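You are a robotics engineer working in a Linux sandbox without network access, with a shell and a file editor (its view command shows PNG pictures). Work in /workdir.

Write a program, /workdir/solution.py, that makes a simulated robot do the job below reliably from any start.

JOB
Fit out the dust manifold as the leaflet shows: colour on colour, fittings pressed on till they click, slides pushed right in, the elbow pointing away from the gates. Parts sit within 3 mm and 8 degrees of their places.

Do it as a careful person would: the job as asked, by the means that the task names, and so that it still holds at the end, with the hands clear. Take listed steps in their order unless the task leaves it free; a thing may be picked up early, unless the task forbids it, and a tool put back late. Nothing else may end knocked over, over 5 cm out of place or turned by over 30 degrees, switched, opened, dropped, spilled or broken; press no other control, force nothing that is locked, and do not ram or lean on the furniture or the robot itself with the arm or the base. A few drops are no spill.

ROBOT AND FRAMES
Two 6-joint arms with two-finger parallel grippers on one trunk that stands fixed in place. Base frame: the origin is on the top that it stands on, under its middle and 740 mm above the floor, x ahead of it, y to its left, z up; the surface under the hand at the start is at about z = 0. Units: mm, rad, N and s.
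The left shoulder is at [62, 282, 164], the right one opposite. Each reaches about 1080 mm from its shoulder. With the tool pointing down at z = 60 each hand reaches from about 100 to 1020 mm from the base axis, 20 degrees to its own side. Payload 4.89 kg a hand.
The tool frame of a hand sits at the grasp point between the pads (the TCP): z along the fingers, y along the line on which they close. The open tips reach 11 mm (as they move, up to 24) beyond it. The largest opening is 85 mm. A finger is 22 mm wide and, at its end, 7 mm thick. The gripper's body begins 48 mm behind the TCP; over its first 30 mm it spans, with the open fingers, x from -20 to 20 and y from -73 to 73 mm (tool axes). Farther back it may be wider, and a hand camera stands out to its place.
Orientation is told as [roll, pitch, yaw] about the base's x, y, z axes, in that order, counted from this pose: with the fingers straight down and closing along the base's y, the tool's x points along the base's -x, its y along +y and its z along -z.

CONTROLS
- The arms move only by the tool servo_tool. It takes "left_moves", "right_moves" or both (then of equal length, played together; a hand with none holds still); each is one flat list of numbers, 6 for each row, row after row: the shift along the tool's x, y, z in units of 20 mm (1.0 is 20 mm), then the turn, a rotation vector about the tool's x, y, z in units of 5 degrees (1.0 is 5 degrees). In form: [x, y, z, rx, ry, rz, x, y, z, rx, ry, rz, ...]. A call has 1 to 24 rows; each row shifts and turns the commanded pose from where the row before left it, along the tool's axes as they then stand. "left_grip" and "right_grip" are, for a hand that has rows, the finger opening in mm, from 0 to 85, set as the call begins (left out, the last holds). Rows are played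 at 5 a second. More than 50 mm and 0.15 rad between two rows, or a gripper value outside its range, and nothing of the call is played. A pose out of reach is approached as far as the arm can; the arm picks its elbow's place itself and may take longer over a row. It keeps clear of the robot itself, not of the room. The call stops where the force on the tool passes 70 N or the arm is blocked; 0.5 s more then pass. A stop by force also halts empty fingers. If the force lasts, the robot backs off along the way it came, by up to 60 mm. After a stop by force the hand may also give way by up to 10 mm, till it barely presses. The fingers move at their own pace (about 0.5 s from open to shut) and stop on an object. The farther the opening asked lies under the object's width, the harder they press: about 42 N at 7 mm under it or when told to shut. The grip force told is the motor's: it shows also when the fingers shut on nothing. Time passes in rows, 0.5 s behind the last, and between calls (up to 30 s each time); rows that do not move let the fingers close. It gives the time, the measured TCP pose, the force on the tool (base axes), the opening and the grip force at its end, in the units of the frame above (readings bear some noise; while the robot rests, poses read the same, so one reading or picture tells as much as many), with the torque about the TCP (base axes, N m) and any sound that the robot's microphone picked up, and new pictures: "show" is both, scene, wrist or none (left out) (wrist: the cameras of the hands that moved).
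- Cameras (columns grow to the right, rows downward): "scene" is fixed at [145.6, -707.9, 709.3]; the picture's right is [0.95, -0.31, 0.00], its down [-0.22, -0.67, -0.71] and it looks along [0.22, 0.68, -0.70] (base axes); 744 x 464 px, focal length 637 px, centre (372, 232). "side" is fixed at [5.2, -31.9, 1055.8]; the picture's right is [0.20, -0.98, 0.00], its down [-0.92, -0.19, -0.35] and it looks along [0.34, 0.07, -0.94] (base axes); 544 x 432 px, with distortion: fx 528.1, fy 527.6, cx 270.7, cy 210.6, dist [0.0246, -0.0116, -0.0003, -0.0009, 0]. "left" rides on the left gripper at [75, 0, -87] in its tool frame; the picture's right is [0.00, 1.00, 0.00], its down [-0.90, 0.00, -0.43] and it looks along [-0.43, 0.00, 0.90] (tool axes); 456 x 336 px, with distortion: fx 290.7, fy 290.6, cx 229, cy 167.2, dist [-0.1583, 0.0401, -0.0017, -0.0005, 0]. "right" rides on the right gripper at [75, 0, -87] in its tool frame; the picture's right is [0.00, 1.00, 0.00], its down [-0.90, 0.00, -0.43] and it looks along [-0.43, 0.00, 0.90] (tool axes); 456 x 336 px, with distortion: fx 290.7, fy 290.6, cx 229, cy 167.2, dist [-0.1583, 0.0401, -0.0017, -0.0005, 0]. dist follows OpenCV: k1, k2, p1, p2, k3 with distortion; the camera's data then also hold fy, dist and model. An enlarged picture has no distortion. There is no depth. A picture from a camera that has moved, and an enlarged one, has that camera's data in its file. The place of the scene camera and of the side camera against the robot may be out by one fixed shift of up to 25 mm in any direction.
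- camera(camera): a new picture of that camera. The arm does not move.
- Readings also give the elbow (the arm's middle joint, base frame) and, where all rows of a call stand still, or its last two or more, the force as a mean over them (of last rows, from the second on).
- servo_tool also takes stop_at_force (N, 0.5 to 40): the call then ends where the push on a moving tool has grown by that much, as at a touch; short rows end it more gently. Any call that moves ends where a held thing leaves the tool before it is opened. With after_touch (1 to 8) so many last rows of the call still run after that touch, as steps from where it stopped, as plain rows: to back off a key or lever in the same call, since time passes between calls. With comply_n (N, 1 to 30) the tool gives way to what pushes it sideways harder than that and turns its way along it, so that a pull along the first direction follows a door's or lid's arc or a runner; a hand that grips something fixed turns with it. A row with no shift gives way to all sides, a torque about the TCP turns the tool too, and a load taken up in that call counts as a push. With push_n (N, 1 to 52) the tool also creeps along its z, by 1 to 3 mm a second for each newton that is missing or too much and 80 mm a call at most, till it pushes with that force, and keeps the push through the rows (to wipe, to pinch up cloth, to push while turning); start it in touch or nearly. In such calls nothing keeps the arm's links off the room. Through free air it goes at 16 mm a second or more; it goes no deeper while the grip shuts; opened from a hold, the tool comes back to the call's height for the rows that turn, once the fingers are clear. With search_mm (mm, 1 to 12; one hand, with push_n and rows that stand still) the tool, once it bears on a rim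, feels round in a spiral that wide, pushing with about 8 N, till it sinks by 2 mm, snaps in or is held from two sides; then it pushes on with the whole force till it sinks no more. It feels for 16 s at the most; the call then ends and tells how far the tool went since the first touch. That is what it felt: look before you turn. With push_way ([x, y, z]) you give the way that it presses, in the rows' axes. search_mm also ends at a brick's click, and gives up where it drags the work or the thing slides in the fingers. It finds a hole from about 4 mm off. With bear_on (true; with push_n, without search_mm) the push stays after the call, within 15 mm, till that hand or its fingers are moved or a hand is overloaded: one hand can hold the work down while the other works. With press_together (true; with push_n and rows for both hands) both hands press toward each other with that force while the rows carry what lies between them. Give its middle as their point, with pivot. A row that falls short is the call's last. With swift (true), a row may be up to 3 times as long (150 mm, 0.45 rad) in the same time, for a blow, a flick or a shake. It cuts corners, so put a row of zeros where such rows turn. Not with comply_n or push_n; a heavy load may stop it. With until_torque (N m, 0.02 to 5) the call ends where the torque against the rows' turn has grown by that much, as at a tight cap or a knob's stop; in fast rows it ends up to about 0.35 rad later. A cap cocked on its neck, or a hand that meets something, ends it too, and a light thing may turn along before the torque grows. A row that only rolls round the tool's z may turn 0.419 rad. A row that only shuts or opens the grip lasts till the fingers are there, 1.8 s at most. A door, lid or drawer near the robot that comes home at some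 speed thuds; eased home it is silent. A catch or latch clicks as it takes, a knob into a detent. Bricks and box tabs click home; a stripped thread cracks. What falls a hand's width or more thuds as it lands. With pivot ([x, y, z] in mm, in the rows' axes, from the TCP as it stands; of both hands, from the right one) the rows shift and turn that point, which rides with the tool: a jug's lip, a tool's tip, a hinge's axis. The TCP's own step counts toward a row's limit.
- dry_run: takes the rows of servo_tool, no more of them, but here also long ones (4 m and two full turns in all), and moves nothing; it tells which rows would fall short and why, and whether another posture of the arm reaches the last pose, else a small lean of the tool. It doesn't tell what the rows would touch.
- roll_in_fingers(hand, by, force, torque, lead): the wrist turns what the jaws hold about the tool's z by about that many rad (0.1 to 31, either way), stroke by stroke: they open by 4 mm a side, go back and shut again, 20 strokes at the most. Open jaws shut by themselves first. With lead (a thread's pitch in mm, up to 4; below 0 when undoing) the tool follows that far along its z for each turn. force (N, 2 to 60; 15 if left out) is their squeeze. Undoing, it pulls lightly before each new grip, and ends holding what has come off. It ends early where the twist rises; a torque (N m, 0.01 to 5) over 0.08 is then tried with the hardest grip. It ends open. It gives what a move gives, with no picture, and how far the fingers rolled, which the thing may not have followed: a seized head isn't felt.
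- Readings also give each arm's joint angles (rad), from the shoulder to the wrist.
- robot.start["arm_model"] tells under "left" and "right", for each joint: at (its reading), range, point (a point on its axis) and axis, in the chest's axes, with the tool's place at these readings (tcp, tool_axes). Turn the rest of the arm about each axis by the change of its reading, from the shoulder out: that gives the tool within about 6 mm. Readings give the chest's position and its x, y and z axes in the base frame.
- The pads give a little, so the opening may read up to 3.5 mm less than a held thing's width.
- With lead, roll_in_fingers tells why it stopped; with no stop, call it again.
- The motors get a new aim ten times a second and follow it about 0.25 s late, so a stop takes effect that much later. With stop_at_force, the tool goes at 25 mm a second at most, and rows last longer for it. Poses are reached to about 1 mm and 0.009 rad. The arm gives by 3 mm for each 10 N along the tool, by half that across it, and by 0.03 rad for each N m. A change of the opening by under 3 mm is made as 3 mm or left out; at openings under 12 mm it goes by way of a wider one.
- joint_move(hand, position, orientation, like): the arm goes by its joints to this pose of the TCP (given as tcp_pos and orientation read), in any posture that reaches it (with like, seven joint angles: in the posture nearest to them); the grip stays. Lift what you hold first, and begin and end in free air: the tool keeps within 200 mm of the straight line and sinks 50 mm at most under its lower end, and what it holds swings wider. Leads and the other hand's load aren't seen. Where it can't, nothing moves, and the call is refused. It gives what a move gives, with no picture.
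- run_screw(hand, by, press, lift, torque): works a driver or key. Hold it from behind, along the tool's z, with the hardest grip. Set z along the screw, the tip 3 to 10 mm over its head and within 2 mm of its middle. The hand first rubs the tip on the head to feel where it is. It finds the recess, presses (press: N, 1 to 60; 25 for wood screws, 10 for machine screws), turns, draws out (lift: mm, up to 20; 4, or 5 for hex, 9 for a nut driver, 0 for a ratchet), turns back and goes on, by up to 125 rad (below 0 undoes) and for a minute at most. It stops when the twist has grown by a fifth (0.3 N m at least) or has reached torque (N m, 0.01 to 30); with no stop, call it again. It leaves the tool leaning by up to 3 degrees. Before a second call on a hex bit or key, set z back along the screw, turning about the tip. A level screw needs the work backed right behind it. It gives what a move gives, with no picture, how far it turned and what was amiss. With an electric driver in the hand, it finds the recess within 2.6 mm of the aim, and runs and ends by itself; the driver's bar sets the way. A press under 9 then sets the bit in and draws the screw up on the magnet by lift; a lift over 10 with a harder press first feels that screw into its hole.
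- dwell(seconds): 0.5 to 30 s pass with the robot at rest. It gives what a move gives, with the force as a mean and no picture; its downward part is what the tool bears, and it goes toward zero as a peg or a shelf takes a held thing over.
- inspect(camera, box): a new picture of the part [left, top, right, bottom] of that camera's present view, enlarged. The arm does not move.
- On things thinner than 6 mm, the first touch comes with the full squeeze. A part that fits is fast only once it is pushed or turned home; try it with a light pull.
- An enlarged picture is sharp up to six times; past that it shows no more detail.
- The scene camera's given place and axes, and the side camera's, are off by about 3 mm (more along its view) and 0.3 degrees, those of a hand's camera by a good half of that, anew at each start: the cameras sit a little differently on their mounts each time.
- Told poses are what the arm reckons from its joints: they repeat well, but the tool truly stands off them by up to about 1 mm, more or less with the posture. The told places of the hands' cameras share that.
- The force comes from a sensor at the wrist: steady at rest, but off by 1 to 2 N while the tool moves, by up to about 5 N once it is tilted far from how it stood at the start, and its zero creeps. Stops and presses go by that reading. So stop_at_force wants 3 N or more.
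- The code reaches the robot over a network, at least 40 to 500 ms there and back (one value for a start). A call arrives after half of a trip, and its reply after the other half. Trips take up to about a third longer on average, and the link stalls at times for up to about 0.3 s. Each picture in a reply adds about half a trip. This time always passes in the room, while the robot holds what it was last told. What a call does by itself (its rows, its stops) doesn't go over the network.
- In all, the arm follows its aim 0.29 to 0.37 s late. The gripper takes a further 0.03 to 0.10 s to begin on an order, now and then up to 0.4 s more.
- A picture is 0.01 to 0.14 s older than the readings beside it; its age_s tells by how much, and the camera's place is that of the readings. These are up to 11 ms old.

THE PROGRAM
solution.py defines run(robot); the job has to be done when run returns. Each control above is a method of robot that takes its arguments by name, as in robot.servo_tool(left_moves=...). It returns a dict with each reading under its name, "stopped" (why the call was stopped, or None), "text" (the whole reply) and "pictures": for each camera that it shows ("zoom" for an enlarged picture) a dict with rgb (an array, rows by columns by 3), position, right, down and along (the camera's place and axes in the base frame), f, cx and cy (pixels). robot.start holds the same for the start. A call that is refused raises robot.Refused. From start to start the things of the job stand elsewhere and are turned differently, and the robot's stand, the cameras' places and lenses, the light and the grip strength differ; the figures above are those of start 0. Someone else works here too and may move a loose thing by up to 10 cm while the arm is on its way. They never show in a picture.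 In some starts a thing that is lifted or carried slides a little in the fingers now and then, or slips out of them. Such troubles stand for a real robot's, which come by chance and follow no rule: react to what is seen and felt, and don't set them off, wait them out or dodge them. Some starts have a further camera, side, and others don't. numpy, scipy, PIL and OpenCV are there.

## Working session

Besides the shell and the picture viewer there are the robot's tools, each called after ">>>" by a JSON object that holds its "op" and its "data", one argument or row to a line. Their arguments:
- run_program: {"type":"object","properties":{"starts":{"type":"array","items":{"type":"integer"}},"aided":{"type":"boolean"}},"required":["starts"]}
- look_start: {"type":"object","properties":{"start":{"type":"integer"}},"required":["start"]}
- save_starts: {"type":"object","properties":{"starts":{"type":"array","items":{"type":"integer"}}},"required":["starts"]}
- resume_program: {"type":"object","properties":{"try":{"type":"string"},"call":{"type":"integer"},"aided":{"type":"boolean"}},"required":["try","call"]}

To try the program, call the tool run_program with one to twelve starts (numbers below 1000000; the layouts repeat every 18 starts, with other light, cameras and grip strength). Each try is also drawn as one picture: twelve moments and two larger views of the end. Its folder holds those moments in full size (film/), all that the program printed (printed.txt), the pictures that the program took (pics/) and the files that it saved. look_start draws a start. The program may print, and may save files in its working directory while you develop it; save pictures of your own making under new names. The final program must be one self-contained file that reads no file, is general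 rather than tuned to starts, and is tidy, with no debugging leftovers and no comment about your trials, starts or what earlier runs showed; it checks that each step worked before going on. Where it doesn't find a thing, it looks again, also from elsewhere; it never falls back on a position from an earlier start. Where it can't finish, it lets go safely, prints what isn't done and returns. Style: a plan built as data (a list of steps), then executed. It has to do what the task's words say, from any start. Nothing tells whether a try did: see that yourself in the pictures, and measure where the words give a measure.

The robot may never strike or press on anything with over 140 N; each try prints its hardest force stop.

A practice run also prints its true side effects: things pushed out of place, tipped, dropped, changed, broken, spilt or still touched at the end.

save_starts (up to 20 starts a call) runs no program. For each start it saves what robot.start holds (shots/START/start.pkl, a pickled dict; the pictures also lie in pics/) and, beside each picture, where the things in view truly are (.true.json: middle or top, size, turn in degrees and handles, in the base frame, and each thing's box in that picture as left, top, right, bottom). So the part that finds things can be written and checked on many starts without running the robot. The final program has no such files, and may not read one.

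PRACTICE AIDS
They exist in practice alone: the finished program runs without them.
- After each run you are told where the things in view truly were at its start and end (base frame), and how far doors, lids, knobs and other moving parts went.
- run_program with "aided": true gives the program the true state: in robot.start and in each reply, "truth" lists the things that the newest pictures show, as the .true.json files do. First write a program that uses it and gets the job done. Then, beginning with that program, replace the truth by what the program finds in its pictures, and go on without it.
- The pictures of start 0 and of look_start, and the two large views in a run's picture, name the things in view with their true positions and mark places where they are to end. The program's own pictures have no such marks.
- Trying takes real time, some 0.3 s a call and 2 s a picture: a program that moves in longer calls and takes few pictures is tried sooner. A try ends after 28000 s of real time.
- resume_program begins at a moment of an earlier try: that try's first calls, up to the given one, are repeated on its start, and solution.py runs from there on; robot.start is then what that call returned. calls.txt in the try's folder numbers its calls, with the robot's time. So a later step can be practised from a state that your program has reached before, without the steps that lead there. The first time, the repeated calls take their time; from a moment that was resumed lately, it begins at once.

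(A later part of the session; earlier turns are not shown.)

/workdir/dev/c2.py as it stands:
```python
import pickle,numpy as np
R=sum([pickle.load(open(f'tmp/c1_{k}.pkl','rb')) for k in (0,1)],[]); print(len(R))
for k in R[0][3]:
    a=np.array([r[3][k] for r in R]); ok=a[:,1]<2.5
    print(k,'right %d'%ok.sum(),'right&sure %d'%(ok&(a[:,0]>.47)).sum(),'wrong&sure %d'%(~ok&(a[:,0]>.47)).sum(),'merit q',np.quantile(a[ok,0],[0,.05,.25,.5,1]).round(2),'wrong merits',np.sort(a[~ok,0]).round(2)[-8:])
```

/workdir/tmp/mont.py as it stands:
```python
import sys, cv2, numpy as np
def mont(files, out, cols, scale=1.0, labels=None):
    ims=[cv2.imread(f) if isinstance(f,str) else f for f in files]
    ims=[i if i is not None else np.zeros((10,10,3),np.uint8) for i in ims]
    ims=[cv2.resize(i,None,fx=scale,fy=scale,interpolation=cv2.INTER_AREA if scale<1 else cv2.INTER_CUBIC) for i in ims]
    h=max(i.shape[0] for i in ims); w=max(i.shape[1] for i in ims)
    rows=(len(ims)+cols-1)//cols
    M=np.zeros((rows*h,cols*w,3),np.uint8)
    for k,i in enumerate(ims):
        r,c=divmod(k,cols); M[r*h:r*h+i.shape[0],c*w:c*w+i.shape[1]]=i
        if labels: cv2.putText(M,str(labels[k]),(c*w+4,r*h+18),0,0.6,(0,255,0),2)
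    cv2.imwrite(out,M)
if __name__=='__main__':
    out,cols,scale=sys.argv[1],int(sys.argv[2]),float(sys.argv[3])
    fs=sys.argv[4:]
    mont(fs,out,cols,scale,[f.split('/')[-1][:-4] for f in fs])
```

```bash
cd /workdir && cat src/85_fit.py src/70_hand.py
```

```text
# ======================================================================================
# Fitting a part
# ======================================================================================

@dataclass
class Step:
    """Fit a part of this kind and colour to a host."""
    name: str
    kind: Kind
    colour: str
    host: str
    seat: np.ndarray     # the part's pose in the host's frame
    part: Thing = None   # the part that has been put there
    done: bool = False

    def takes(self, thing):
        return thing.kind is self.kind and thing.colour == self.colour


LIFT = 88      # over its seat, a part is clear of all that is fitted already
ON_RIM = 8.5   # a part that stops higher than this over its seat has missed the spigot
SLOT_PROBES = [(1.6 * side, 1.6 * up + 0.8) for side, up in (
    (0, 0), (0, 1), (0, -1), (1, 0), (-1, 0), (1, 1), (-1, 1), (1, -1), (-1, -1), (0, 2), (0, -2), (2, 0), (-2, 0))]
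SIGHT_LINES = {False: [(-33, 0, 192)], True: [(-40, 80, 192), (-40, -80, 192)]}   # past a short or a long load


def fitting_way(kind, goal, grip):
    """Tool poses: over the place, just before it, at it, and drawn back from it."""
    final, before = goal @ grip.pose, -(kind.depth + 5) * goal[:3, :3] @ kind.way
    return [shift(*before[:2], LIFT) @ final, shift(before) @ final, final] + approach(final)[:2]


def fitting_options(world, hand, step, grip, least):
    """The ways in which the hand can fit a part that it holds so. Each begins with a view of the place."""
    seat, ways = world.things[step.host].pose @ step.seat, []
    if not can_push(grip):
        return []
    for goal in seat @ step.kind.turns[::3] if step.kind.round else [seat]:
        way = fitting_way(step.kind, goal, grip)
        eye = (way[0] @ hand.camera)[:3, 3]
        for line in np.array(SIGHT_LINES[step.kind in (SLIDE, ELBOW)]) @ way[0][:3, :3].T:
            ways.append([shift(seat[:3, 3] - eye - line * (seat[2, 3] - eye[2]) / line[2]) @ way[0]] + way)
    return hand.options(ways, grip.opening, least=least)


def measure_host(world, picture, host):
    """Find the base, or a gate on it, anew; all that is fitted goes along. Tells whether that worked."""
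    picture.screen_with(world.known((host,)))
    score, T = refit(picture, host, LEVEL)
    if score > SURE and host is world.base:
        world.relocate(host, T)
    elif score > SURE:
        moved = shift((T - host.pose)[:3, 3]) @ world.base.pose
        host.seat = inverse(moved) @ T
        world.relocate(world.base, moved)
    return score > SURE


def measured_way(world, hand, step):
    """Measure the load, and give the way to its place for how it now sits in the fingers."""
    measure_load(hand)
    goal = step.kind.aligned(world.things[step.host].pose @ step.seat, hand.load.pose)
    way = fitting_way(step.kind, goal, hand.grip)
    if not (can_push(hand.grip) and hand.options([way], hand.grip.opening, rests=[hand.other.joints], least=-2)):
        raise Trouble(f"the {hand.load.name} has moved in the fingers")
    return way[:3]


def carry_to_place(world, hand, step, option):
    """Bring the load to just before its place. Gives the tool pose at which it will be home."""
    host = world.things[step.host]
    hand.begin(option)
    if not measure_host(world, hand.look() if host is world.base else hand.look(host, host.middle, 50), host):
        world.lose(world.base)
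        raise Trouble(f"the {host.name} is not where it was")
    above, before, _ = measured_way(world, hand, step)
    hand.follow(hand.line(above, 30))
    hand.follow(hand.line(shift(0, 0, 8) @ before, 20))
    _, before, final = measured_way(world, hand, step)
    for _ in range(2):
        hand.follow(hand.line(before, 10))
    return final


def press_on(hand, final):
    """Set the load on the spigot below it, and press till it clicks or begins to slide in the fingers."""
    start = hand.pose

    def height():
        return hand.pose[2, 3] - final[2, 3]

    hand.push(-Z, 8, rows=11)
    if height() > ON_RIM:
        hand.push(-Z, 10, search_mm=4)
    if height() > ON_RIM:
        hand.play(hand.line(start, 8))
        raise Trouble(f"the {hand.load.name} does not go on its spigot")
    for force in (16, 22, 28, 34):
        if hand.load.proud and height() > -3:
            hand.push(-Z, force)
    hand.push(-Z, 2, rows=4)


def slide_in(hand, final):
    """Feel the blade into its slot and ease it home. The base is light, so no push may be hard."""
    start, axes = hand.pose, (final @ inverse(hand.grip.pose))[:3, :3]
    way = axes[:, 1]

    def remaining():
        return way @ (final - hand.pose)[:3, 3]

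    def runs_freely():
        return (hand.idle_force - hand.force) @ way < 2.5

    def drawn_out():
        return hand.line(shift(way * (way @ (start - hand.pose)[:3, 3])) @ hand.pose, 5)

    for side, up in SLOT_PROBES:
        hand.play(drawn_out() + [shift(axes @ (side, 0, up)) @ start])
        for _ in range(3):
            hand.push(way, 5, rows=14, comply_n=1.5)
            if remaining() < SLIDE.depth - 5 or not runs_freely():
                break
        if remaining() < SLIDE.depth - 3:
            hand.play(hand.line(shift(way * (remaining() - 3)) @ hand.pose, 4), comply_n=2.5, stop_at_force=6)
        if remaining() < SLIDE.depth - 15:
            break
    else:
        hand.play(drawn_out())
        raise Trouble(f"the {hand.load.name} does not enter its slot")
    for _ in range(3):
        if remaining() > -2 and runs_freely():
            hand.push(way, 4.5, rows=8)
    hand.push(way, 1, rows=2)
    return max(0, remaining())


def put_in_place(world, step):
    """Fetch a part, fit it and let it go. Gives the hand that did so."""
    hand = next((hand for hand in world.hands if hand.load), None) or fetch(world, step)
    measure_load(hand)
    options = fitting_options(world, hand, step, hand.grip, least=0)
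    if not options and hand_over(world, hand, step):
        hand = hand.other
        measure_load(hand)
        options = fitting_options(world, hand, step, hand.grip, least=-2)
    if not options:
        put_down(world, hand, step)
        raise Trouble("the part has to be gripped anew")
    part, host = hand.load, world.things[step.host]
    final = carry_to_place(world, hand, step, options[0])
    if step.kind is SLIDE:
        world.handled = host
        part.seat = step.seat @ shift(-slide_in(hand, final) * Y)
    else:
        part.seat, part.proud = step.seat, True
        press_on(hand, final)
    step.part, part.host = part, host
    world.relocate(host, host.pose)
    hand.let_go()
    return hand


def press_home(world, part):
    """Push a part that stands proud the rest of the way, with the finger tips."""
    kind, gap = part.kind, part.kind.presses[0].width
    way = part.pose[:3, :3] @ kind.way
    ways = [[shift(70 * Z - 15 * way) @ T, shift(-15 * way) @ T, T] for T in (part.pose @ p.pose for p in kind.presses)]
    extra = [40 * press.pitch for press in kind.presses]
    options = [option for hand in world.hands for option in hand.options(ways, gap, extra=extra, without=(part,))]
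    if not options:
        raise Trouble(f"the fingers cannot get at the {part.name} to press it home")
    option = min(options)
    hand, (above, before, touch) = option.hand, option.poses
    hand.begin(option, gap)
    hand.follow(hand.line(before, 15))
    world.handled = part.host if kind is SLIDE else part
    hand.play(hand.line(shift(way * (25 + kind.depth * (kind is SLIDE))) @ before, 2), stop_at_force=5)
    for force in (5,) if kind is SLIDE else (15, 25, 35, 45):
        if part.proud:
            hand.push(way, force)
    hand.push(way, 1, rows=4)
    short_by = way @ (touch - hand.pose)[:3, 3]
    hand.play(hand.line(before, 10))   # the robot may end this move as the tips come off the part
    hand.follow(hand.line(before, 10) + [between(before, above, share) for share in (0.3, 0.65, 1)])
    if kind is SLIDE or any(thing.host is part for thing in world.things.values()):
        part.proud &= short_by > 2.5
    elif part.proud:
        world.lose(part)
        raise Trouble(f"the {part.name} does not click home")
    return hand


def sits_in_place(world, step, hand, leeway):
    """Whether the hand's camera shows the step's part in its place. Notes how far a slide stands out."""
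    part, host, slide = step.part, step.part.host, step.kind is SLIDE
    picture = hand.look(part, apply(host.pose @ step.seat, step.kind.middle), 70 if slide else 62)
    if slide and not measure_host(world, picture, host):
        return False
    picture.screen_with(world.known((part,)))
    home = host.pose @ step.seat
    if slide:
        part.pose = max((home @ shift(-out * Y) for out in range(0, 50, 2)),
                        key=lambda T: agreement(picture, SLIDE.shape, T, 1.2))
    score, T = refit(picture, part, ON_TABLE if slide else LEVEL)
    distance, angle = apart(part.pose, T)
    found = score > 0.4 and distance < 9 and angle < leeway
    if found and slide:
        out = -(inverse(home) @ T)[1, 3]
        part.seat, part.proud = step.seat @ shift(-out * Y), out > 1.5
    world.relocate(host, host.pose)
    return found


def check_place(world, step, hand, leeway):
    """See that the step's part sits in its place, turned by less than leeway, if need be from several sides."""
    base_seen = False
    for view in range(4):
        if view or not hand:
            hand = take_view(world, step.part.middle, 230, from_side(turning_side(view)), step.part)
        if view:
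            base_seen |= measure_host(world, hand.look(), world.base)
        if sits_in_place(world, step, hand, leeway):
            return
    gone = step.part if base_seen else world.base
    world.lose(gone)
    raise Trouble(f"the {gone.name} is not in its place")


# ======================================================================================
# A hand: its moves and its camera
# ======================================================================================

@dataclass(order=True)
class Option:
    """One of several ways that a hand could take, with the posture that the other arm needs for it."""
    cost: float
    index: int
    hand: "Hand" = field(compare=False)
    poses: np.ndarray = field(compare=False)
    rest: np.ndarray = field(compare=False)


class Hand:
    def __init__(self, world, side):
        start = world.robot.start
        self.world, self.side, self.other = world, side, None
        self.arm = Arm(start["arm_model"][side], np.asarray(start["chest position"]))
        self.load, self.grip, self.idle_force = None, None, np.zeros(3)
        self.read(start)
        self.lens = start["pictures"][side]
        self.camera = inverse(self.pose) @ Picture(self.lens).camera
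        self.camera_forward = 0.0   # how far the camera truly sits ahead of its given place
        near_by = (self.arm.origin * [1, 1, 0] + [370, -134, 260]) * self.arm.mirror
        folded = self.arm.solve(shift(near_by) @ TOOL_DOWN)[0]
        self.rests = [np.r_[-np.radians(pan), folded[1:]] for pan in (55, 100, 145)]

    def read(self, reply):
        if f"{self.side}_tcp_pos" in reply:
            R = Rotation.from_euler("xyz", reply[f"{self.side}_orientation"]).as_matrix()
            self.pose = pose(R, reply[f"{self.side}_tcp_pos"]) @ TOOL_DOWN
            self.joints = np.delete(reply[f"{self.side}_joint angles"], 2)
            self.gap, self.force = reply[f"{self.side}_finger_gap"], np.array(reply[f"{self.side}_wrist_force"])
        self.carry_along()

    def carry_along(self):
        if self.load:
            self.load.pose = self.pose @ inverse(self.grip.pose)

    @property
    def has_dropped(self):
        return self.load is not None and self.gap < self.grip.width - 12

    @property
    def held(self):
        return self.load and (self.load.kind, inverse(self.grip.pose))

    def play(self, poses, gap=None, **manner):
        """Go through these tool poses, one in each row. Gives the last reply."""
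        steps = [inverse(a) @ b for a, b in zip([self.pose, *poses], poses)]
        rows = [np.r_[step[:3, 3] / 20, np.degrees(rotvec_of(step)) / 5] for step in steps]
        if gap is not None:
            manner[f"{self.side}_grip"] = float(gap)
        for first in range(0, len(rows), 24):
            moves = {f"{self.side}_moves": np.round(rows[first:first + 24], 5).ravel().tolist()}
            reply = self.world.call("servo_tool", **moves, **manner)
            if self.has_dropped:
                raise Trouble(f"the {self.load.name} slipped out of the fingers")
            if reply["stopped"]:
                break
        return reply

    def follow(self, poses, gap=None):
        """Play poses in free air, and make sure of the arrival."""
        reply = self.play(poses, gap)
        if reply["stopped"] or apart(self.pose, poses[-1])[0] > 6:
            raise Trouble(f"the {self.side} hand did not arrive: {reply['stopped'] or 'it fell short'}")
        self.idle_force = np.clip(self.force, -3, 3)

    def line(self, T, step=40):
        distance, angle = apart(self.pose, T)
        count = int(max(distance / step, angle / 7)) + 1
        return [between(self.pose, T, k / count) for k in range(1, count + 1)]

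    def travel(self, posture, gap=None):
        if gap is not None and abs(gap - self.gap) > 2:
            self.set_gap(gap)
        corners = self.world.route(self, posture)
        poses = []
        for a, b in zip(corners, corners[1:]):
            T = self.arm.chain(np.linspace(a, b, 41))[0]
            fastest = np.max([apart(*pair) for pair in zip(T, T[1:])], 0) * 40
            count = int(max(fastest[0] / 46, fastest[1] / 7.8, np.abs(b - a).max() / 0.2)) + 1
            poses += list(self.arm.chain(np.linspace(a, b, count + 1)[1:])[0])
        self.follow(poses)

    def set_gap(self, gap):
        self.play([self.pose], gap)

    def push(self, way, force, rows=5, **manner):
        """Creep along a direction till the push, over the force felt in free air, is so strong."""
        force = np.clip(force - self.idle_force @ way, 1, 50)
        self.play([self.pose] * rows, push_n=float(force), push_way=(way @ self.pose[:3, :3]).tolist(), **manner)

    def let_go(self):
        """Open the fingers and draw them back."""
        opening, self.load = self.grip.opening, None
        self.set_gap(opening)
        self.follow(self.line(approach(self.pose)[0], 20))

    def options(self, ways, gap, held=None, extra=0.0, without=(), rests=None, least=1.5):
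        """The ways (n, k, 4, 4: k tool poses each) that the arm can take, the cheapest first."""
        ways, rests = np.asarray(ways), self.other.rests if rests is None else rests
        Q = self.arm.solve(ways).reshape(len(ways), -1, 6)
        reached = np.flatnonzero(np.all(np.abs(Q - Q[:, :1]) < 1, (1, 2)))
        if not len(reached):
            return []
        Q = Q[reached]
        room = self.world.clearance(self, Q.reshape(-1, 6), gap, held, rests, without=without)
        room = room.reshape(len(rests), len(Q), -1).min(2)
        costs = (np.linalg.norm((Q[:, 0] - self.joints) * JOINT_LEVERS, axis=1)
                 + 0.5 * np.linalg.norm((np.array(rests) - self.other.joints) * JOINT_LEVERS, axis=1)[:, None]
                 + np.broadcast_to(extra, len(ways))[reached] + 12 * np.maximum(12 - room, 0) ** 2)
        costs[room < least] = np.inf
        return sorted(Option(costs[r, k], index, self, ways[index], rests[r])
                      for k, (index, r) in enumerate(zip(reached, costs.argmin(0))) if np.isfinite(costs[r, k]))

    def begin(self, option, gap=None):
        """Get the other arm out of the way, and go to the first pose of the way."""
        if np.abs(self.other.joints - option.rest).max() > 0.05:
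            if self.world.clearance(self.other, option.rest, self.other.gap).min() < FREE_AIR:
                self.travel(self.rests[0])
            self.other.travel(option.rest)
        self.travel(self.arm.solve(option.poses[0])[0], gap)

    def body(self, posture=None):
        """Centres and radii of the balls of the whole arm."""
        T, links = self.arm.chain(self.joints if posture is None else posture)
        centres, radii, _ = self.arm.link_balls(links)
        gripper = gripper_balls(self.gap)
        tool = placed(T if posture is not None else self.pose[None], gripper)
        return np.vstack([centres[0], tool[0]]), np.concatenate([radii, gripper[:, 3]])

    def look(self, subject=None, point=None, radius=None):
        """A picture of a thing: the whole view, or an enlarged one that reaches so far around a point."""
        if point is None:
            shot = self.world.call("camera", camera=self.side)["pictures"][self.side]
        else:
            lens, seen = self.lens, apply(inverse(self.pose @ self.camera), point)
            matrix = np.array([[lens["f"], 0, lens["cx"]], [0, lens.get("fy", lens["f"]), lens["cy"]], [0, 0, 1.0]])
            pixel = cv2.projectPoints(seen[None], np.zeros(3), np.zeros(3), matrix,
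                                      np.array(lens.get("dist", np.zeros(5)), float))[0].ravel()
            size = np.array(lens["rgb"].shape[1::-1])
            half = size / 2 * np.clip(2 * lens["f"] * radius / max(seen[2], 1) / size[1], 1 / 6, 0.98)
            middle = np.clip(pixel, half, size - half)
            box = np.round(np.r_[middle - half, middle + half]).astype(int).tolist()
            shot = self.world.call("inspect", camera=self.side, box=box)["pictures"]["zoom"]
        picture = Picture(shot, self.camera_forward)
        self.pose = picture.camera @ shift(0, 0, -self.camera_forward) @ inverse(self.camera)   # the settled pose
        self.carry_along()
        picture.mark_robot(*map(np.concatenate, zip(self.body(), self.other.body())))
        picture.screen_with(self.world.known((subject,)), 0 if point is None else floor_under(point))
        return picture

    def viewpoints(self, point, distance):
        """Tool poses from which the camera has the point in the part of its view above the fingers."""
        sight = apply(self.camera, distance * unit([0, -0.13, 1]))
        return np.array([shift(point) @ turn(Z, yaw) @ turn(Y, pitch) @ turn(X, roll) @ TOOL_DOWN @ shift(-sight)
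                         for yaw in range(0, 360, 20) for pitch in (-30, -15, 0, 15) for roll in (-20, 0, 20)])


def floor_under(point):
    """The height up to which things cannot hide this point: over the base, its top lies behind it."""
    return BASE_TOP + 3 if point[2] > BASE_TOP + 5 else 0


def from_side(side):
    """A wish for take_view: to look from this direction."""
    return lambda eyes: 4000 * (1 - eyes @ unit(side))


def take_view(world, point, distance, wish, subject=None, hands=None):
    """Bring a hand's camera to where it sees the point, and give that hand.

    wish(directions from the point to the eye) gives a further cost for each viewpoint.
    """
    options = []
    for hand in hands or world.hands:
        if not hand.load:
            poses = np.concatenate([hand.viewpoints(point, share * distance) for share in (1, 0.8)])
            eyes = (poses @ hand.camera)[:, :3, 3]
            extra = 4 * (distance - np.linalg.norm(eyes - point, axis=1)) + wish(unit(eyes - point))
            options += hand.options(poses[:, None], hand.gap, extra=extra, least=FREE_AIR)
    for option in sorted(options):
        hand = option.hand
        eye = (option.poses[0] @ hand.camera)[:3, 3]
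        sight = point + np.linspace(0.2, 0.8, 12)[:, None] * (eye - point)
        own, other = hand.body(hand.arm.solve(option.poses[0])), hand.other.body(option.rest)
        links = sum(Arm.BALLS[:5])
        centres, radii = np.vstack([own[0][:links], other[0]]), np.concatenate([own[1][:links], other[1]])
        if (min((cdist(sight, centres) - radii).min(), world.furniture_distance(sight).min()) > 20
                and world.things_distance(sight, (subject,)).min() > 10):
            hand.begin(option)
            return hand
    raise Trouble("no hand gets a view of the place")
```

```bash
cd /workdir && cat src/60_world.py; sleep 120; cat tmp/c1_0.txt tmp/c1_1.txt; ls -la tmp/c1_*; pgrep -f c1.py
```

```text
# ======================================================================================
# What is known of the room, and ways through it
# ======================================================================================

class Trouble(Exception):
    """Something did not go as planned; another try may help."""


class Stuck(Exception):
    """The job cannot be finished."""


@dataclass(eq=False)
class Thing:
    name: str
    kind: Kind
    colour: str
    tumbled: bool = False         # whether it may lie any way up
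    pose: np.ndarray = None       # None while its place is not known
    last_pose: np.ndarray = None  # where it was when it went missing
    front_known: bool = False     # of a gate: whether its pose tells on which side the slot is
    host: "Thing" = None          # what it is fitted to
    seat: np.ndarray = None       # its pose in the host's frame
    proud: bool = False           # whether it is in its place, but not yet right home

    @property
    def middle(self):
        return apply(self.pose, self.kind.middle)

    def distance(self, points):
        return self.kind.shape.distance(apply(inverse(self.pose), points), filled=True)


def unseen_leaflet_distance(points):
    """Distance to all the room that the leaflet may take up, as long as it has not been found."""
    return np.maximum(box_distance(points, (420, -360, -50), (900, 320, 265)),
                      (points - 420 * X) @ unit([-np.sqrt(3), 0, 1]))


JOINT_LEVERS = np.array([600, 500, 400, 330, 330, 330])   # mm of way that a radian counts for
ARM_MARGINS = np.array([22, 22, 48, 38] + [22] * 5)       # what each link keeps from the other arm
FREE_AIR = 15                                             # clearance for fast moves


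class World:
    def __init__(self, robot, things):
        self.robot, self.things = robot, {thing.name: thing for thing in things}
        self.left, self.right = self.hands = [Hand(self, side) for side in ("left", "right")]
        self.left.other, self.right.other = self.right, self.left
        self.random = np.random.default_rng(0)
        self.base, self.spigot_colours = self.things["base"], None
        self.handled = None      # the part from which a snap or a pop would come
        self.failed_grips = []   # tool poses at which the fingers got no hold
        self.overviews = []      # pictures of the table

    def call(self, control, **arguments):
        try:
            reply = getattr(self.robot, control)(**arguments)
        except self.robot.Refused as refusal:
            raise Trouble(f"{control} was refused: {refusal}") from None
        heard = " ".join(line for line in reply["text"].splitlines() if line.startswith("heard"))
        if self.handled and ("snap" in heard or "pop" in heard):
            self.handled.proud = heard.rfind("pop") > heard.rfind("snap")
        for hand in self.hands:
            hand.read(reply)
        return reply

    def known(self, without=()):
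        return [thing for thing in self.things.values() if thing.pose is not None and thing not in without]

    def relocate(self, thing, T):
        """Note a new pose; what is fitted to the thing goes along."""
        thing.pose = T
        for part in self.things.values():
            if part.host is thing:
                self.relocate(part, None if T is None else T @ part.seat)

    def lose(self, thing):
        """Note that a thing's place is no longer known."""
        thing.last_pose, thing.tumbled = thing.pose, thing.kind is not BASE
        thing.host, thing.front_known, thing.proud = None, False, False
        self.relocate(thing, None)

    def furniture_distance(self, points):
        """Distance to the workplace's bounds: the wall with its shelf, the side bench, the robot's middle post."""
        leaflet = self.things["leaflet"].pose   # it stands before the wall, so the wall is at least that far
        p = points - (0 if leaflet is None else max(0, leaflet[0, 3] - 465)) * X
        brackets = np.maximum(box_distance(p, (405, -325, 480), (900, 235, 900)),
                              (p - (405, 0, 598)) @ unit([-0.44, 0, -1]))
        return np.minimum.reduce([630 - p[..., 0], 1000 - np.abs(p[..., 1]), brackets,
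                                  box_distance(p, (348, -345, 600), (900, 265, 900)),
                                  box_distance(points, (-900, -1400, -100), (320, -720, 170)),
                                  rod_distance(points, (0, 0, 0), (0, 0, 60), 50),
                                  box_distance(points, (-100, -27, 92), (75, 27, 111), fillet=6) + 4,
                                  rod_distance(points, (0, 0, 130), (-140, 0, 800), 20)])

    def things_distance(self, points, without=(), within=100):
        """Distance to the table and to the things on it; exact only up to within."""
        nearest = points[..., 2].copy()
        for thing in self.known(without):
            near = np.sum((points - thing.middle) ** 2, -1) < (thing.kind.radius + within) ** 2
            if near.any():
                nearest[near] = np.minimum(nearest[near], thing.distance(points[near]))
        if self.things["leaflet"].pose is None and self.things["leaflet"] not in without:
            nearest = np.minimum(nearest, unseen_leaflet_distance(points))
        return nearest

    def clearance(self, hand, Q, gap, held=None, others=None, other_gap=None, without=()):
        """The room to spare (mm) in each posture Q, with one row for each posture of the other arm.

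        held is the load's kind and its pose in the tool frame.
        """
        arm, gripper = hand.arm, gripper_balls(gap)
        T, links = arm.chain(Q)
        if held:
            gripper = np.vstack([gripper, np.pad(apply(held[1], held[0].points), ((0, 0), (0, 1)))])
        tool = placed(T, gripper)
        centres, radii, link = arm.link_balls(links)
        centres, radii = np.concatenate([centres, tool], 1), np.concatenate([radii, gripper[:, 3]])
        link = np.concatenate([link, np.full(len(gripper), 8)])
        allowance = np.where(link < 8, 12, np.where(radii > 15, 4, 0))
        moving = link > 1
        spare = [self.things_distance(centres[:, moving], (hand.load, *without)) - (radii + allowance)[moving],
                 self.furniture_distance(centres[:, moving]) - radii[moving] - 10]
        for own, first, margin in ((0, 5, 32), (1, 5, 30), (2, 5, 30), (4, 8, 22), (5, 8, 0)):
            ends = links[:, own, :, None]
            spare.append(rod_distance(centres[:, link >= first], ends[:, 0], ends[:, 1], arm.RADII[own])
                         - radii[link >= first] - margin)
        alone = np.min([part.min(1) for part in spare], 0)
        rows = []
        for posture in [hand.other.joints] if others is None else others:
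            T_other, links_other = hand.other.arm.chain(posture)
            spare = np.minimum.reduce([rod_distance(centres, *ends, radius) - np.maximum(ARM_MARGINS[link], margin)
                                       for ends, radius, margin in zip(links_other[0], arm.RADII, ARM_MARGINS)])
            balls = gripper_balls(other_gap or hand.other.gap)
            near = np.linalg.norm(centres - apply(T_other[0], -50 * Z), axis=-1) < 200
            apart_by = cdist(centres[near], placed(T_other, balls)[0]) - balls[:, 3]
            spare[near] = np.minimum(spare[near], apart_by.min(1) - 2)
            rows.append(np.minimum(alone, (spare - radii).min(1)))
        return np.array(rows)

    def route(self, hand, goal):
        """Postures that lead to the goal posture, by straight lines in joint space."""
        def clearance(Q):
            return self.clearance(hand, Q, hand.gap, hand.held)[0]

        ends = np.array([hand.joints, goal])
        at_ends = clearance(ends)

        def is_clear(a, b):
            Q = np.linspace(a, b, int(np.linalg.norm((b - a) * JOINT_LEVERS) / 14) + 2)
            leaving = at_ends - 2 + 0.08 * cdist(Q * JOINT_LEVERS, ends * JOINT_LEVERS)
            return np.all(clearance(Q) >= np.minimum(leaving.min(1), FREE_AIR))

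        if is_clear(*ends):
            return list(ends)
        tools = hand.arm.chain(ends)[0]
        raised = hand.arm.solve([shift(0, 0, up) @ T for T in tools for up in (-30, 30, 70, 120, 180)])
        folded = np.linspace(*ends, 7)
        folded[:, 1:5] = hand.rests[0][1:5]
        for count in (20, 70, 70, 70):
            share, width = self.random.uniform((-0.1, 0.1), (1.1, 0.6), (3000, 2)).T[..., None]
            scattered = ends[0] + share * (ends[1] - ends[0]) + width * self.random.normal(size=(3000, 6))
            T = hand.arm.chain(scattered)[0]
            tame = (T[:, 2, 2] < tools[:, 2, 2].max() + 0.25) & (T[:, 2, 3] > min(*tools[:, 2, 3], 150))
            nodes = np.vstack([raised, folded, scattered[tame]])
            nodes = nodes[np.all((nodes > hand.arm.low) & (nodes < hand.arm.high), 1)][:8 * count]
            path = shortest_path(np.vstack([ends, nodes[clearance(nodes) > FREE_AIR + 10][:count]]), is_clear)
            if path:
                return path
        raise Trouble(f"no free way for the {hand.side} arm")


def shortest_path(nodes, is_clear):
    """The shortest chain of postures from the first to the second whose links are all clear, or None."""
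    lengths, checked = cdist(nodes * JOINT_LEVERS, nodes * JOINT_LEVERS) + 60, {}
    while len(checked) < 300:
        before = dijkstra(lengths, indices=1, return_predecessors=True)[1]
        if before[0] < 0:
            break
        path = [0]
        while path[-1] != 1:
            path.append(before[path[-1]])
        for edge in zip(path, path[1:]):
            if edge not in checked:
                checked[edge] = is_clear(*nodes[list(edge)])
            if not checked[edge]:
                lengths[edge] = lengths[edge[::-1]] = np.inf
                break
        else:
            return list(nodes[path])
    return None
-rw-r--r-- 1 agent agent 0 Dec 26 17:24 tmp/c1_0.txt
-rw-r--r-- 1 agent agent 0 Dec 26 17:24 tmp/c1_1.txt
9858
9859
```

```bash
cd /workdir && for i in $(seq 1 56); do pgrep -f c1.py >/dev/null || break; sleep 10; done; cat tmp/c1_0.txt tmp/c1_1.txt; python3 dev/c2.py
```

```text
none /workdir/runs/023_start47/pics/046_zoom.png red cuff [498.4 413.8   4.4]
none /workdir/runs/027_start65/pics/045_zoom.png red cuff [500.1 411.8   3. ]
195
V0 right 174 right&sure 162 wrong&sure 1 merit q [0.3  0.44 0.57 0.61 0.77] wrong merits [0.36 0.37 0.38 0.38 0.39 0.4  0.47 0.5 ]
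none right 178 right&sure 171 wrong&sure 0 merit q [0.1  0.57 0.68 0.73 0.85] wrong merits [0.32 0.32 0.36 0.37 0.38 0.39 0.41 0.46]
r6 right 181 right&sure 174 wrong&sure 0 merit q [0.1  0.57 0.64 0.68 0.81] wrong merits [0.28 0.29 0.29 0.3  0.31 0.31 0.33 0.47]
r10 right 180 right&sure 173 wrong&sure 0 merit q [0.1  0.59 0.66 0.7  0.83] wrong merits [0.27 0.3  0.32 0.32 0.32 0.34 0.4  0.41]
```

```bash
cd /workdir && sed -n 95,216p src/10_geometry.py; cat dev/h1.py; cat dev/vt.py; ls runs | tail -80 | tr '\n' ' '
```

```text
    return chosen


def corner_distance(*excess):
    """Signed distance to a solid, from how far a point lies beyond each pair of its faces."""
    outside = np.sqrt(sum(np.maximum(e, 0) ** 2 for e in excess))
    return outside + np.minimum(np.maximum.reduce(excess), 0)


def box_distance(points, low, high, fillet=0.0):
    low, high = np.asarray(low, np.float32), np.asarray(high, np.float32)
    excess = np.abs(points - (low + high) / 2) - ((high - low) / 2 - fillet)
    return corner_distance(excess[..., 0], excess[..., 1], excess[..., 2]) - fillet


def rod_distance(points, a, b, radius):
    a, along = np.asarray(a, float), np.asarray(b, float) - a
    share = np.clip(np.sum((points - a) * along, -1) / np.sum(along * along, -1), 0, 1)
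    return np.linalg.norm(points - a - share[..., None] * along, axis=-1) - radius


class Shape:
    """A rigid thing: solids give its distance field, edge samples give its look in a picture.

    An edge sample is a point, a tangent and a radius. With a radius it stands for a piece of
    a round surface, whose outline lies that far to the side of the point, wherever one looks from.
    """

    def __init__(self, spacing=2.0):
        self.spacing = spacing
        self.solids, self.hollows = [], []
        self.edges = np.zeros((0, 7))

    def add_edges(self, points, tangents, radius=0.0):
        for r in (radius, -radius) if radius else (0,):
            rows = np.column_stack([points, unit(tangents), np.full(len(points), r)])
            self.edges = np.vstack([self.edges, rows])

    def line(self, a, b, radius=0.0):
        a, b = np.asarray(a, float), np.asarray(b, float)
        count = max(1, round(np.linalg.norm(b - a) / self.spacing))
        points = a + (np.arange(count)[:, None] + 0.5) / count * (b - a)
        self.add_edges(points, np.tile(b - a, (count, 1)), radius)

    def loop(self, corners):
        for a, b in zip(corners, corners[1:] + corners[:1]):
            self.line(a, b)

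    def ring(self, radius, z, frame=HERE, thickness=0.0, arc=360):
        count = max(6, round(np.radians(arc) * (radius + thickness) / self.spacing))
        a = (np.arange(count) + 0.5) / count * np.radians(arc)
        points = np.stack([radius * np.cos(a), radius * np.sin(a), np.full(count, z)], 1)
        tangents = np.stack([-np.sin(a), np.cos(a), 0 * a], 1)
        self.add_edges(apply(frame, points), tangents @ frame[:3, :3].T, thickness)

    def box(self, low, high, fillet=0.0, edges=True):
        self.solids.append(lambda p: box_distance(p, low, high, fillet))
        ends = np.array([low, high], float) + [[fillet], [-fillet]]
        for axis, i, j in itertools.product(range(3), range(2), range(2)) if edges else ():
            a, b = ends.copy()
            for other, end in (((axis + 1) % 3, i), ((axis + 2) % 3, j)):
                a[other] = b[other] = ends[end, other]
            self.line(a, b, fillet)

    def lathe(self, profile, frame=HERE, hollow=False, plain=()):
        """A round solid or bore along z, from (radius, z) pairs; plain pairs show no edge."""
        back = inverse(frame).astype(np.float32)
        radii, heights = np.array(profile, float).T
        middle, half = (heights[-1] + heights[0]) / 2, (heights[-1] - heights[0]) / 2 + 0.3 * hollow
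        rising = heights + 1e-3 * np.arange(len(heights))

        def distance(p):
            p = p @ back[:3, :3].T + back[:3, 3]
            return corner_distance(np.hypot(p[..., 0], p[..., 1]) - np.interp(p[..., 2], rising, radii),
                                   np.abs(p[..., 2] - middle) - half)

        (self.hollows if hollow else self.solids).append(distance)
        for k, (radius, z) in enumerate(profile):
            if k not in plain:
                self.ring(radius, z, frame)
            if k and not hollow and radius == radii[k - 1]:
                self.line(*apply(frame, [heights[k - 1] * Z, z * Z]), radius)

    def bend(self, radius, thickness, frame):
        """A quarter of a ring of round section, from the frame's x axis to its y axis."""
        back = inverse(frame).astype(np.float32)

        def distance(p):
            p = p @ back[:3, :3].T + back[:3, 3]
            tube = np.hypot(np.hypot(p[..., 0], p[..., 1]) - radius, p[..., 2]) - thickness
            return corner_distance(tube, -p[..., 0] - 1, -p[..., 1] - 1)

        self.solids.append(distance)
        self.ring(radius, 0, frame, thickness, arc=90)

    def distance(self, points, filled=False):
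        """Signed distance to the surface; filled leaves the bores out."""
        points = np.asarray(points, np.float32)
        d = np.minimum.reduce([solid(points) for solid in self.solids])
        for hollow in () if filled else self.hollows:
            d = np.maximum(d, -hollow(points))
        return d

    def edge_points(self, eye):
        """Where the edge samples lie when seen from eye (in the shape's frame)."""
        centres, tangents, radii = np.split(self.edges, [3, 6], axis=1)
        sight = eye - centres
        sight -= tangents * np.sum(sight * tangents, 1, keepdims=True)
        lean = np.clip(np.abs(radii) / np.linalg.norm(sight, axis=1, keepdims=True), 0, 1)
        return (centres + radii * np.sqrt(1 - lean ** 2) * unit(np.cross(tangents, sight))
                + np.abs(radii) * lean * unit(sight))

    def shows(self, points, eye):
        """Which points are not hidden from eye by the shape itself."""
        steps = np.array([0.4, 1, 2, 3.5, 5.5, 8, 11, 15, 19, 24, 29, 35, 42, 50, 60, 72])
        lines = points[:, None] + unit(eye - points)[:, None] * steps[:, None]
        return self.distance(lines).min(1) > -0.1

    def surface(self, count=80):
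        """So many points that are spread over the edges and round surfaces."""
        points = np.vstack([self.edge_points(1000 * view) for view in directions(12)])
        return points[spread(points, count)]
import sys; sys.path.insert(0,'dev')
from vt import *
def tool_pose(L,i,side):
    for l in L[i::-1]:
        m=re.search(side+r'_moves.*?-> \[(.*?)\] \[(.*?)\].* gap (\S+)',l)
        if m: return pose(Rotation.from_euler('xyz',eval(m[2])).as_matrix(),eval(m[1]))@TOOL_DOWN,float(m[3])
def inhand(runs,name):
    out=[]
    for run in runs:
        fw={m[1]:float(m[2]) for m in re.finditer(r'calibrate: (\w+) (\S+)',open(f'runs/{run}/log.txt').read())}
        for f,i,L in logged(run):
            if 'refit: '+name in L[i+1]:
                side='left' if "'left'" in L[i] else 'right'
                T,gap=tool_pose(L,i,side); n,s,P=parse(L[i+1])
                if np.linalg.norm(P[:3,3]-T[:3,3])<45 and 20<gap<60 and P[2,3]>60 and T[2,3]>100 and (name!='slide' or gap<30):
                    c=json.load(open(f.replace('.png','.json'))); c['rgb']=cv2.imread(f)[...,::-1]
                    p=Picture(c,fw.get(side,0)); b=gripper_balls(gap); p.mark_robot(apply(T,b[:,:3]),b[:,3])
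                    out.append(dict(run=run,n=int(re.search(r'#(\d+)',L[i])[1]),p=p,tool=T,P=P,s=s,line=L[i+1]))
    return out
if __name__=='__main__':
    D=inhand(['016_start15','016_start4'],'slide'); ims=[]
    for d in D:
        if (d['run'][-2:],d['n']) in (('15',264),('15',267)) or (d['run'][-1]=='4' and len(ims)<4 and ('tilt 4.6' in d['line'] or 'tilt 3.2' in d['line'])):
            T=fit(d['p'],SLIDE.shape,d['P'],(3,2,1.4,1,.7,.5)); print(d['run'],d['n'],desc(T),agreement(d['p'],SLIDE.shape,T))
            ims.append(cv2.resize(draw(d['p'],[(SLIDE.shape,T)],3),(820,604))[:,140:-140])
    cv2.imwrite('tmp/a.png',np.vstack([np.hstack(ims[k:k+2]) for k in (0,2)]))
import json,glob,sys,os,pickle,time
exec(''.join(open(f).read() for f in sorted(glob.glob('/workdir/src/*.py'))))
def load(f):
    f=f.replace('.png','').replace('.json','')
    c=json.load(open(f+'.json')); c['rgb']=cv2.imread(f+'.png')[...,::-1]
    return Picture(c)
def dataset():
    out={}
    for f in sorted(glob.glob('/workdir/runs/00[89]_*/data.pkl')):
        out[int(f.split('start')[1].split('/')[0])]=pickle.load(open(f,'rb'))
    return dict(sorted(out.items()))
def pic(e):
    p=Picture(e['shot']); p.mark_robot(*e['body']); return p
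def draw(pic,items,s=2,col=(0,255,0)):
    im=cv2.resize(np.clip(pic.rgb[...,::-1],0,255).astype(np.uint8),None,fx=s,fy=s,interpolation=cv2.INTER_CUBIC)
    for shape,T in items:
        l,t=pic.outline(shape,T)
        for u in pic.project(apply(T,l))[0]:
            u=((u+.5)*s-.5); cv2.circle(im,(int(u[0]*16),int(u[1]*16)),int(12*min(s,1.5)),col,-1,cv2.LINE_AA,4)
    return im
sys.path.insert(0,'/workdir/tmp')
from mont import mont
def heading(v): return np.degrees(np.arctan2(v[1], v[0]))
def desc(T): return f"at {T[:3,3].round(1)} yaw {heading(T[:3,0]):.1f} tilt {angle_between(T[:3,2],Z):.1f}"
def rect(pic,T,xr,yr,s=4,grid=10):
    xs=np.arange(xr[0],xr[1],1/s)+.5/s; ys=np.arange(yr[1],yr[0],-1/s)-.5/s
    G=np.stack([*np.meshgrid(xs,ys),np.zeros((len(ys),len(xs)))],-1)
    im=np.ascontiguousarray(np.clip(sample(pic.rgb,pic.project(apply(T,G))[0]),0,255)[...,::-1].astype(np.uint8))
    for x in range(int(np.ceil(xr[0]/grid))*grid,xr[1],grid):
        for y in range(int(np.ceil(yr[0]/grid))*grid,yr[1],grid):
            cv2.circle(im,(int((x-xr[0])*s),int((yr[1]-y)*s)),2 if x==0 or y==0 else 1,(0,255,0),-1)
    return im
import re
def logged(run):
    """yield (picture file, line index, lines) for each picture of a logged run"""
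    files=[f for f in sorted(glob.glob(f'/workdir/runs/{run}/pics/*.png'),key=lambda f:int(os.path.basename(f).split('_')[0])) if '/000_' not in f]
    L=open(f'/workdir/runs/{run}/log.txt').read().split('\n'); out=[]
    for i,l in enumerate(L):
        m=re.search(r' pic(\d+) ',l)
        if m: out.append((files[int(m[1])-1],i,L))
    return out
def parse(l):
    m=re.search(r': (.*?) (-?\d\.\d\d) \[(.*?)\] yaw (\S+) tilt (\S+)',l)
    return m[1],float(m[2]),shift(*map(float,m[3].split()))@turn(Z,float(m[4]))
def restore(run,n,layout=0):
    """World as it was at state_n.pkl, on a kinematic fake robot"""
    from fake import Fake
    st=pickle.load(open(f'/workdir/runs/{run}/state_{n}.pkl','rb'))
    w=World(Fake(layout),all_things()); w.spigot_colours=st['colours']
    for name,t in w.things.items():
        t.pose,h,t.seat,t.front_known=st[name]; t.host=h and w.things[h]
    for h in w.hands: h.joints=h.rests[0].copy(); h.pose=h.arm.chain(h.joints)[0][0]
    return w,make_plan(w.spigot_colours)
015_start10 015_start15 015_start4 016_start10 016_start15 016_start4 017_start18 017_start20 017_start21 017_start23 017_start24 017_start25 017_start26 017_start27 018_start21 019_start19 019_start22 019_start29 019_start30 019_start31 019_start32 019_start33 019_start34 019_start35 019_start43 020_start34 021_start34 022_start34 023_start28 023_start38 023_start47 023_start48 023_start49 023_start52 023_start53 023_start61 025_start47 026_start61 027_start36 027_start37 027_start39 027_start40 027_start41 027_start42 027_start44 027_start45 027_start46 027_start50 027_start65 027_start79 029_start108 029_start109 029_start111 029_start113 029_start115 029_start119 029_start120 029_start121 029_start122 029_start123 029_start124 029_start125 030_start121 031_start31 033_start31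 034_start31 035_start121 036_start119 037_start110 037_start112 037_start114 037_start116 037_start117 037_start118 037_start131 037_start133 037_start137 037_start138 037_start139 037_start142 
```

```bash
cd /workdir && grep -n "cuff" runs/027_start36/log.txt | grep refit | head -20; grep -h "recognise: .* cuff" runs/0{16,17,19,23,27}_*/log.txt | awk '{for(i=1;i<=NF;i++) if($i=="tilt" && $(i+1)>30 && $4>0.45) print}' | head -30; grep -n "slipped" runs/0{16,17,19,23,27}_*/log.txt runs/0{29,37}*/printed.txt | grep cuff
```

```text
462: > refit: red cuff 0.64 [458.5 360.6   5.3] yaw 4.7 tilt 17.1 moved [-0.7 -0.7  2.2] 0.4deg (0.3s)
469: > refit: red cuff 0.66 [457.5 362.2  76. ] yaw 4.0 tilt 18.5 moved [0.5 0.2 0.6] 1.8deg (0.3s)
474: > refit: red cuff 0.60 [361.6 150.7 177.5] yaw -53.5 tilt 0.4 moved [ 0.1 -0.   0. ] 0.5deg (0.3s)
478: > refit: red cuff 0.59 [385.2  90.6 114.3] yaw -52.1 tilt 0.4 moved [ 0.2  0.1 -0.1] 0.6deg (0.3s)
488: > refit: red cuff 0.67 [386.2  88.5  88.7] yaw 171.8 tilt 0.0 moved [ 0.3  0.4 -0.4] 0.3deg (0.1s)
498: > refit: yellow cuff 0.75 [187.6 378.8   4.2] yaw 2.8 tilt 15.1 moved [-0.3 -0.5  0.1] 0.4deg (0.0s)
505: > refit: yellow cuff 0.67 [187.3 379.9  75.2] yaw 3.1 tilt 15.4 moved [-1.   0.7  0.9] 1.7deg (0.3s)
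510: > refit: yellow cuff 0.73 [300.2  92.  176.9] yaw -67.8 tilt 0.1 moved [-0.1  0.2 -0. ] 0.1deg (0.0s)
514: > refit: yellow cuff 0.76 [297.6  99.3 114.3] yaw -67.8 tilt 0.1 moved [ 0.  -0.3  0.1] 0.1deg (0.0s)
524: > refit: yellow cuff 0.77 [297.4 101.9  87.7] yaw 172.0 tilt 0.0 moved [ 0.4  1.7 -1.3] 0.3deg (0.0s)
531: > refit: blue cuff 0.63 [378.5 406.1   8.1] yaw 4.0 tilt 0.3 moved [ 0.4 -1.6  1.5] 0.4deg (0.3s)
538: > refit: blue cuff 0.61 [379.2 407.3  77.6] yaw 4.2 tilt 0.5 moved [-0.2  0.5 -0.3] 0.5deg (0.3s)
543: > refit: blue cuff 0.66 [212.2 152.8 178.3] yaw -37.8 tilt 0.1 moved [0. 0. 0.] 0.1deg (0.3s)
547: > refit: blue cuff 0.64 [207.9 112.2 114.6] yaw -37.7 tilt 0.1 moved [-0.  -0.1  0. ] 0.1deg (0.3s)
558: > refit: blue cuff 0.59 [208.2 112.5  88. ] yaw 172.3 tilt 0.0 moved [ 0.4  0.4 -1.4] 0.2deg (0.2s)
611: > refit: red cuff 0.65 [385.5  89.   88.9] yaw 172.6 tilt 0.0 moved [ 0.6  0.9 -0.2] 0.2deg (0.1s)
616: > refit: yellow cuff 0.63 [296.3 100.9  88.4] yaw 172.6 tilt 0.0 moved [ 0.6  0.5 -0.7] 0.2deg (0.1s)
621: > refit: blue cuff 0.70 [207.2 112.8  88.6] yaw 172.7 tilt 0.0 moved [ 0.6  0.2 -0.5] 0.1deg (0.0s)
 > recognise: red cuff 0.38 [399.1  73.   21. ] yaw -23.4 tilt 99.7 (0.4s)
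 > recognise: red cuff 0.42 [401.7  75.   21.7] yaw -21.3 tilt 102.4 (0.3s)
 > recognise: red cuff 0.22 [389.4  61.4  97. ] yaw -21.6 tilt 102.4 (0.3s)
 > recognise: red cuff 0.46 [396.1  73.8  23.5] yaw -21.3 tilt 100.4 (0.3s)
 > recognise: red cuff 0.60 [397.4  73.6  21.2] yaw -20.6 tilt 96.0 (0.2s)
 > recognise: red cuff 0.48 [398.6  72.8  22.4] yaw -21.8 tilt 99.1 (0.4s)
 > recognise: red cuff 0.28 [584.5 261.7  29.4] yaw -72.6 tilt 101.8 (0.6s)
 > recognise: red cuff 0.50 [585.5 261.8  21.8] yaw -69.0 tilt 96.2 (0.4s)
runs/016_start4/log.txt:611:red cuff: the red cuff slipped out of the fingers
runs/019_start35/log.txt:614:red cuff: the red cuff slipped out of the fingers
runs/023_start47/log.txt:525:red cuff: the red cuff slipped out of the fingers
runs/027_start45/log.txt:579:blue cuff: the blue cuff slipped out of the fingers
```

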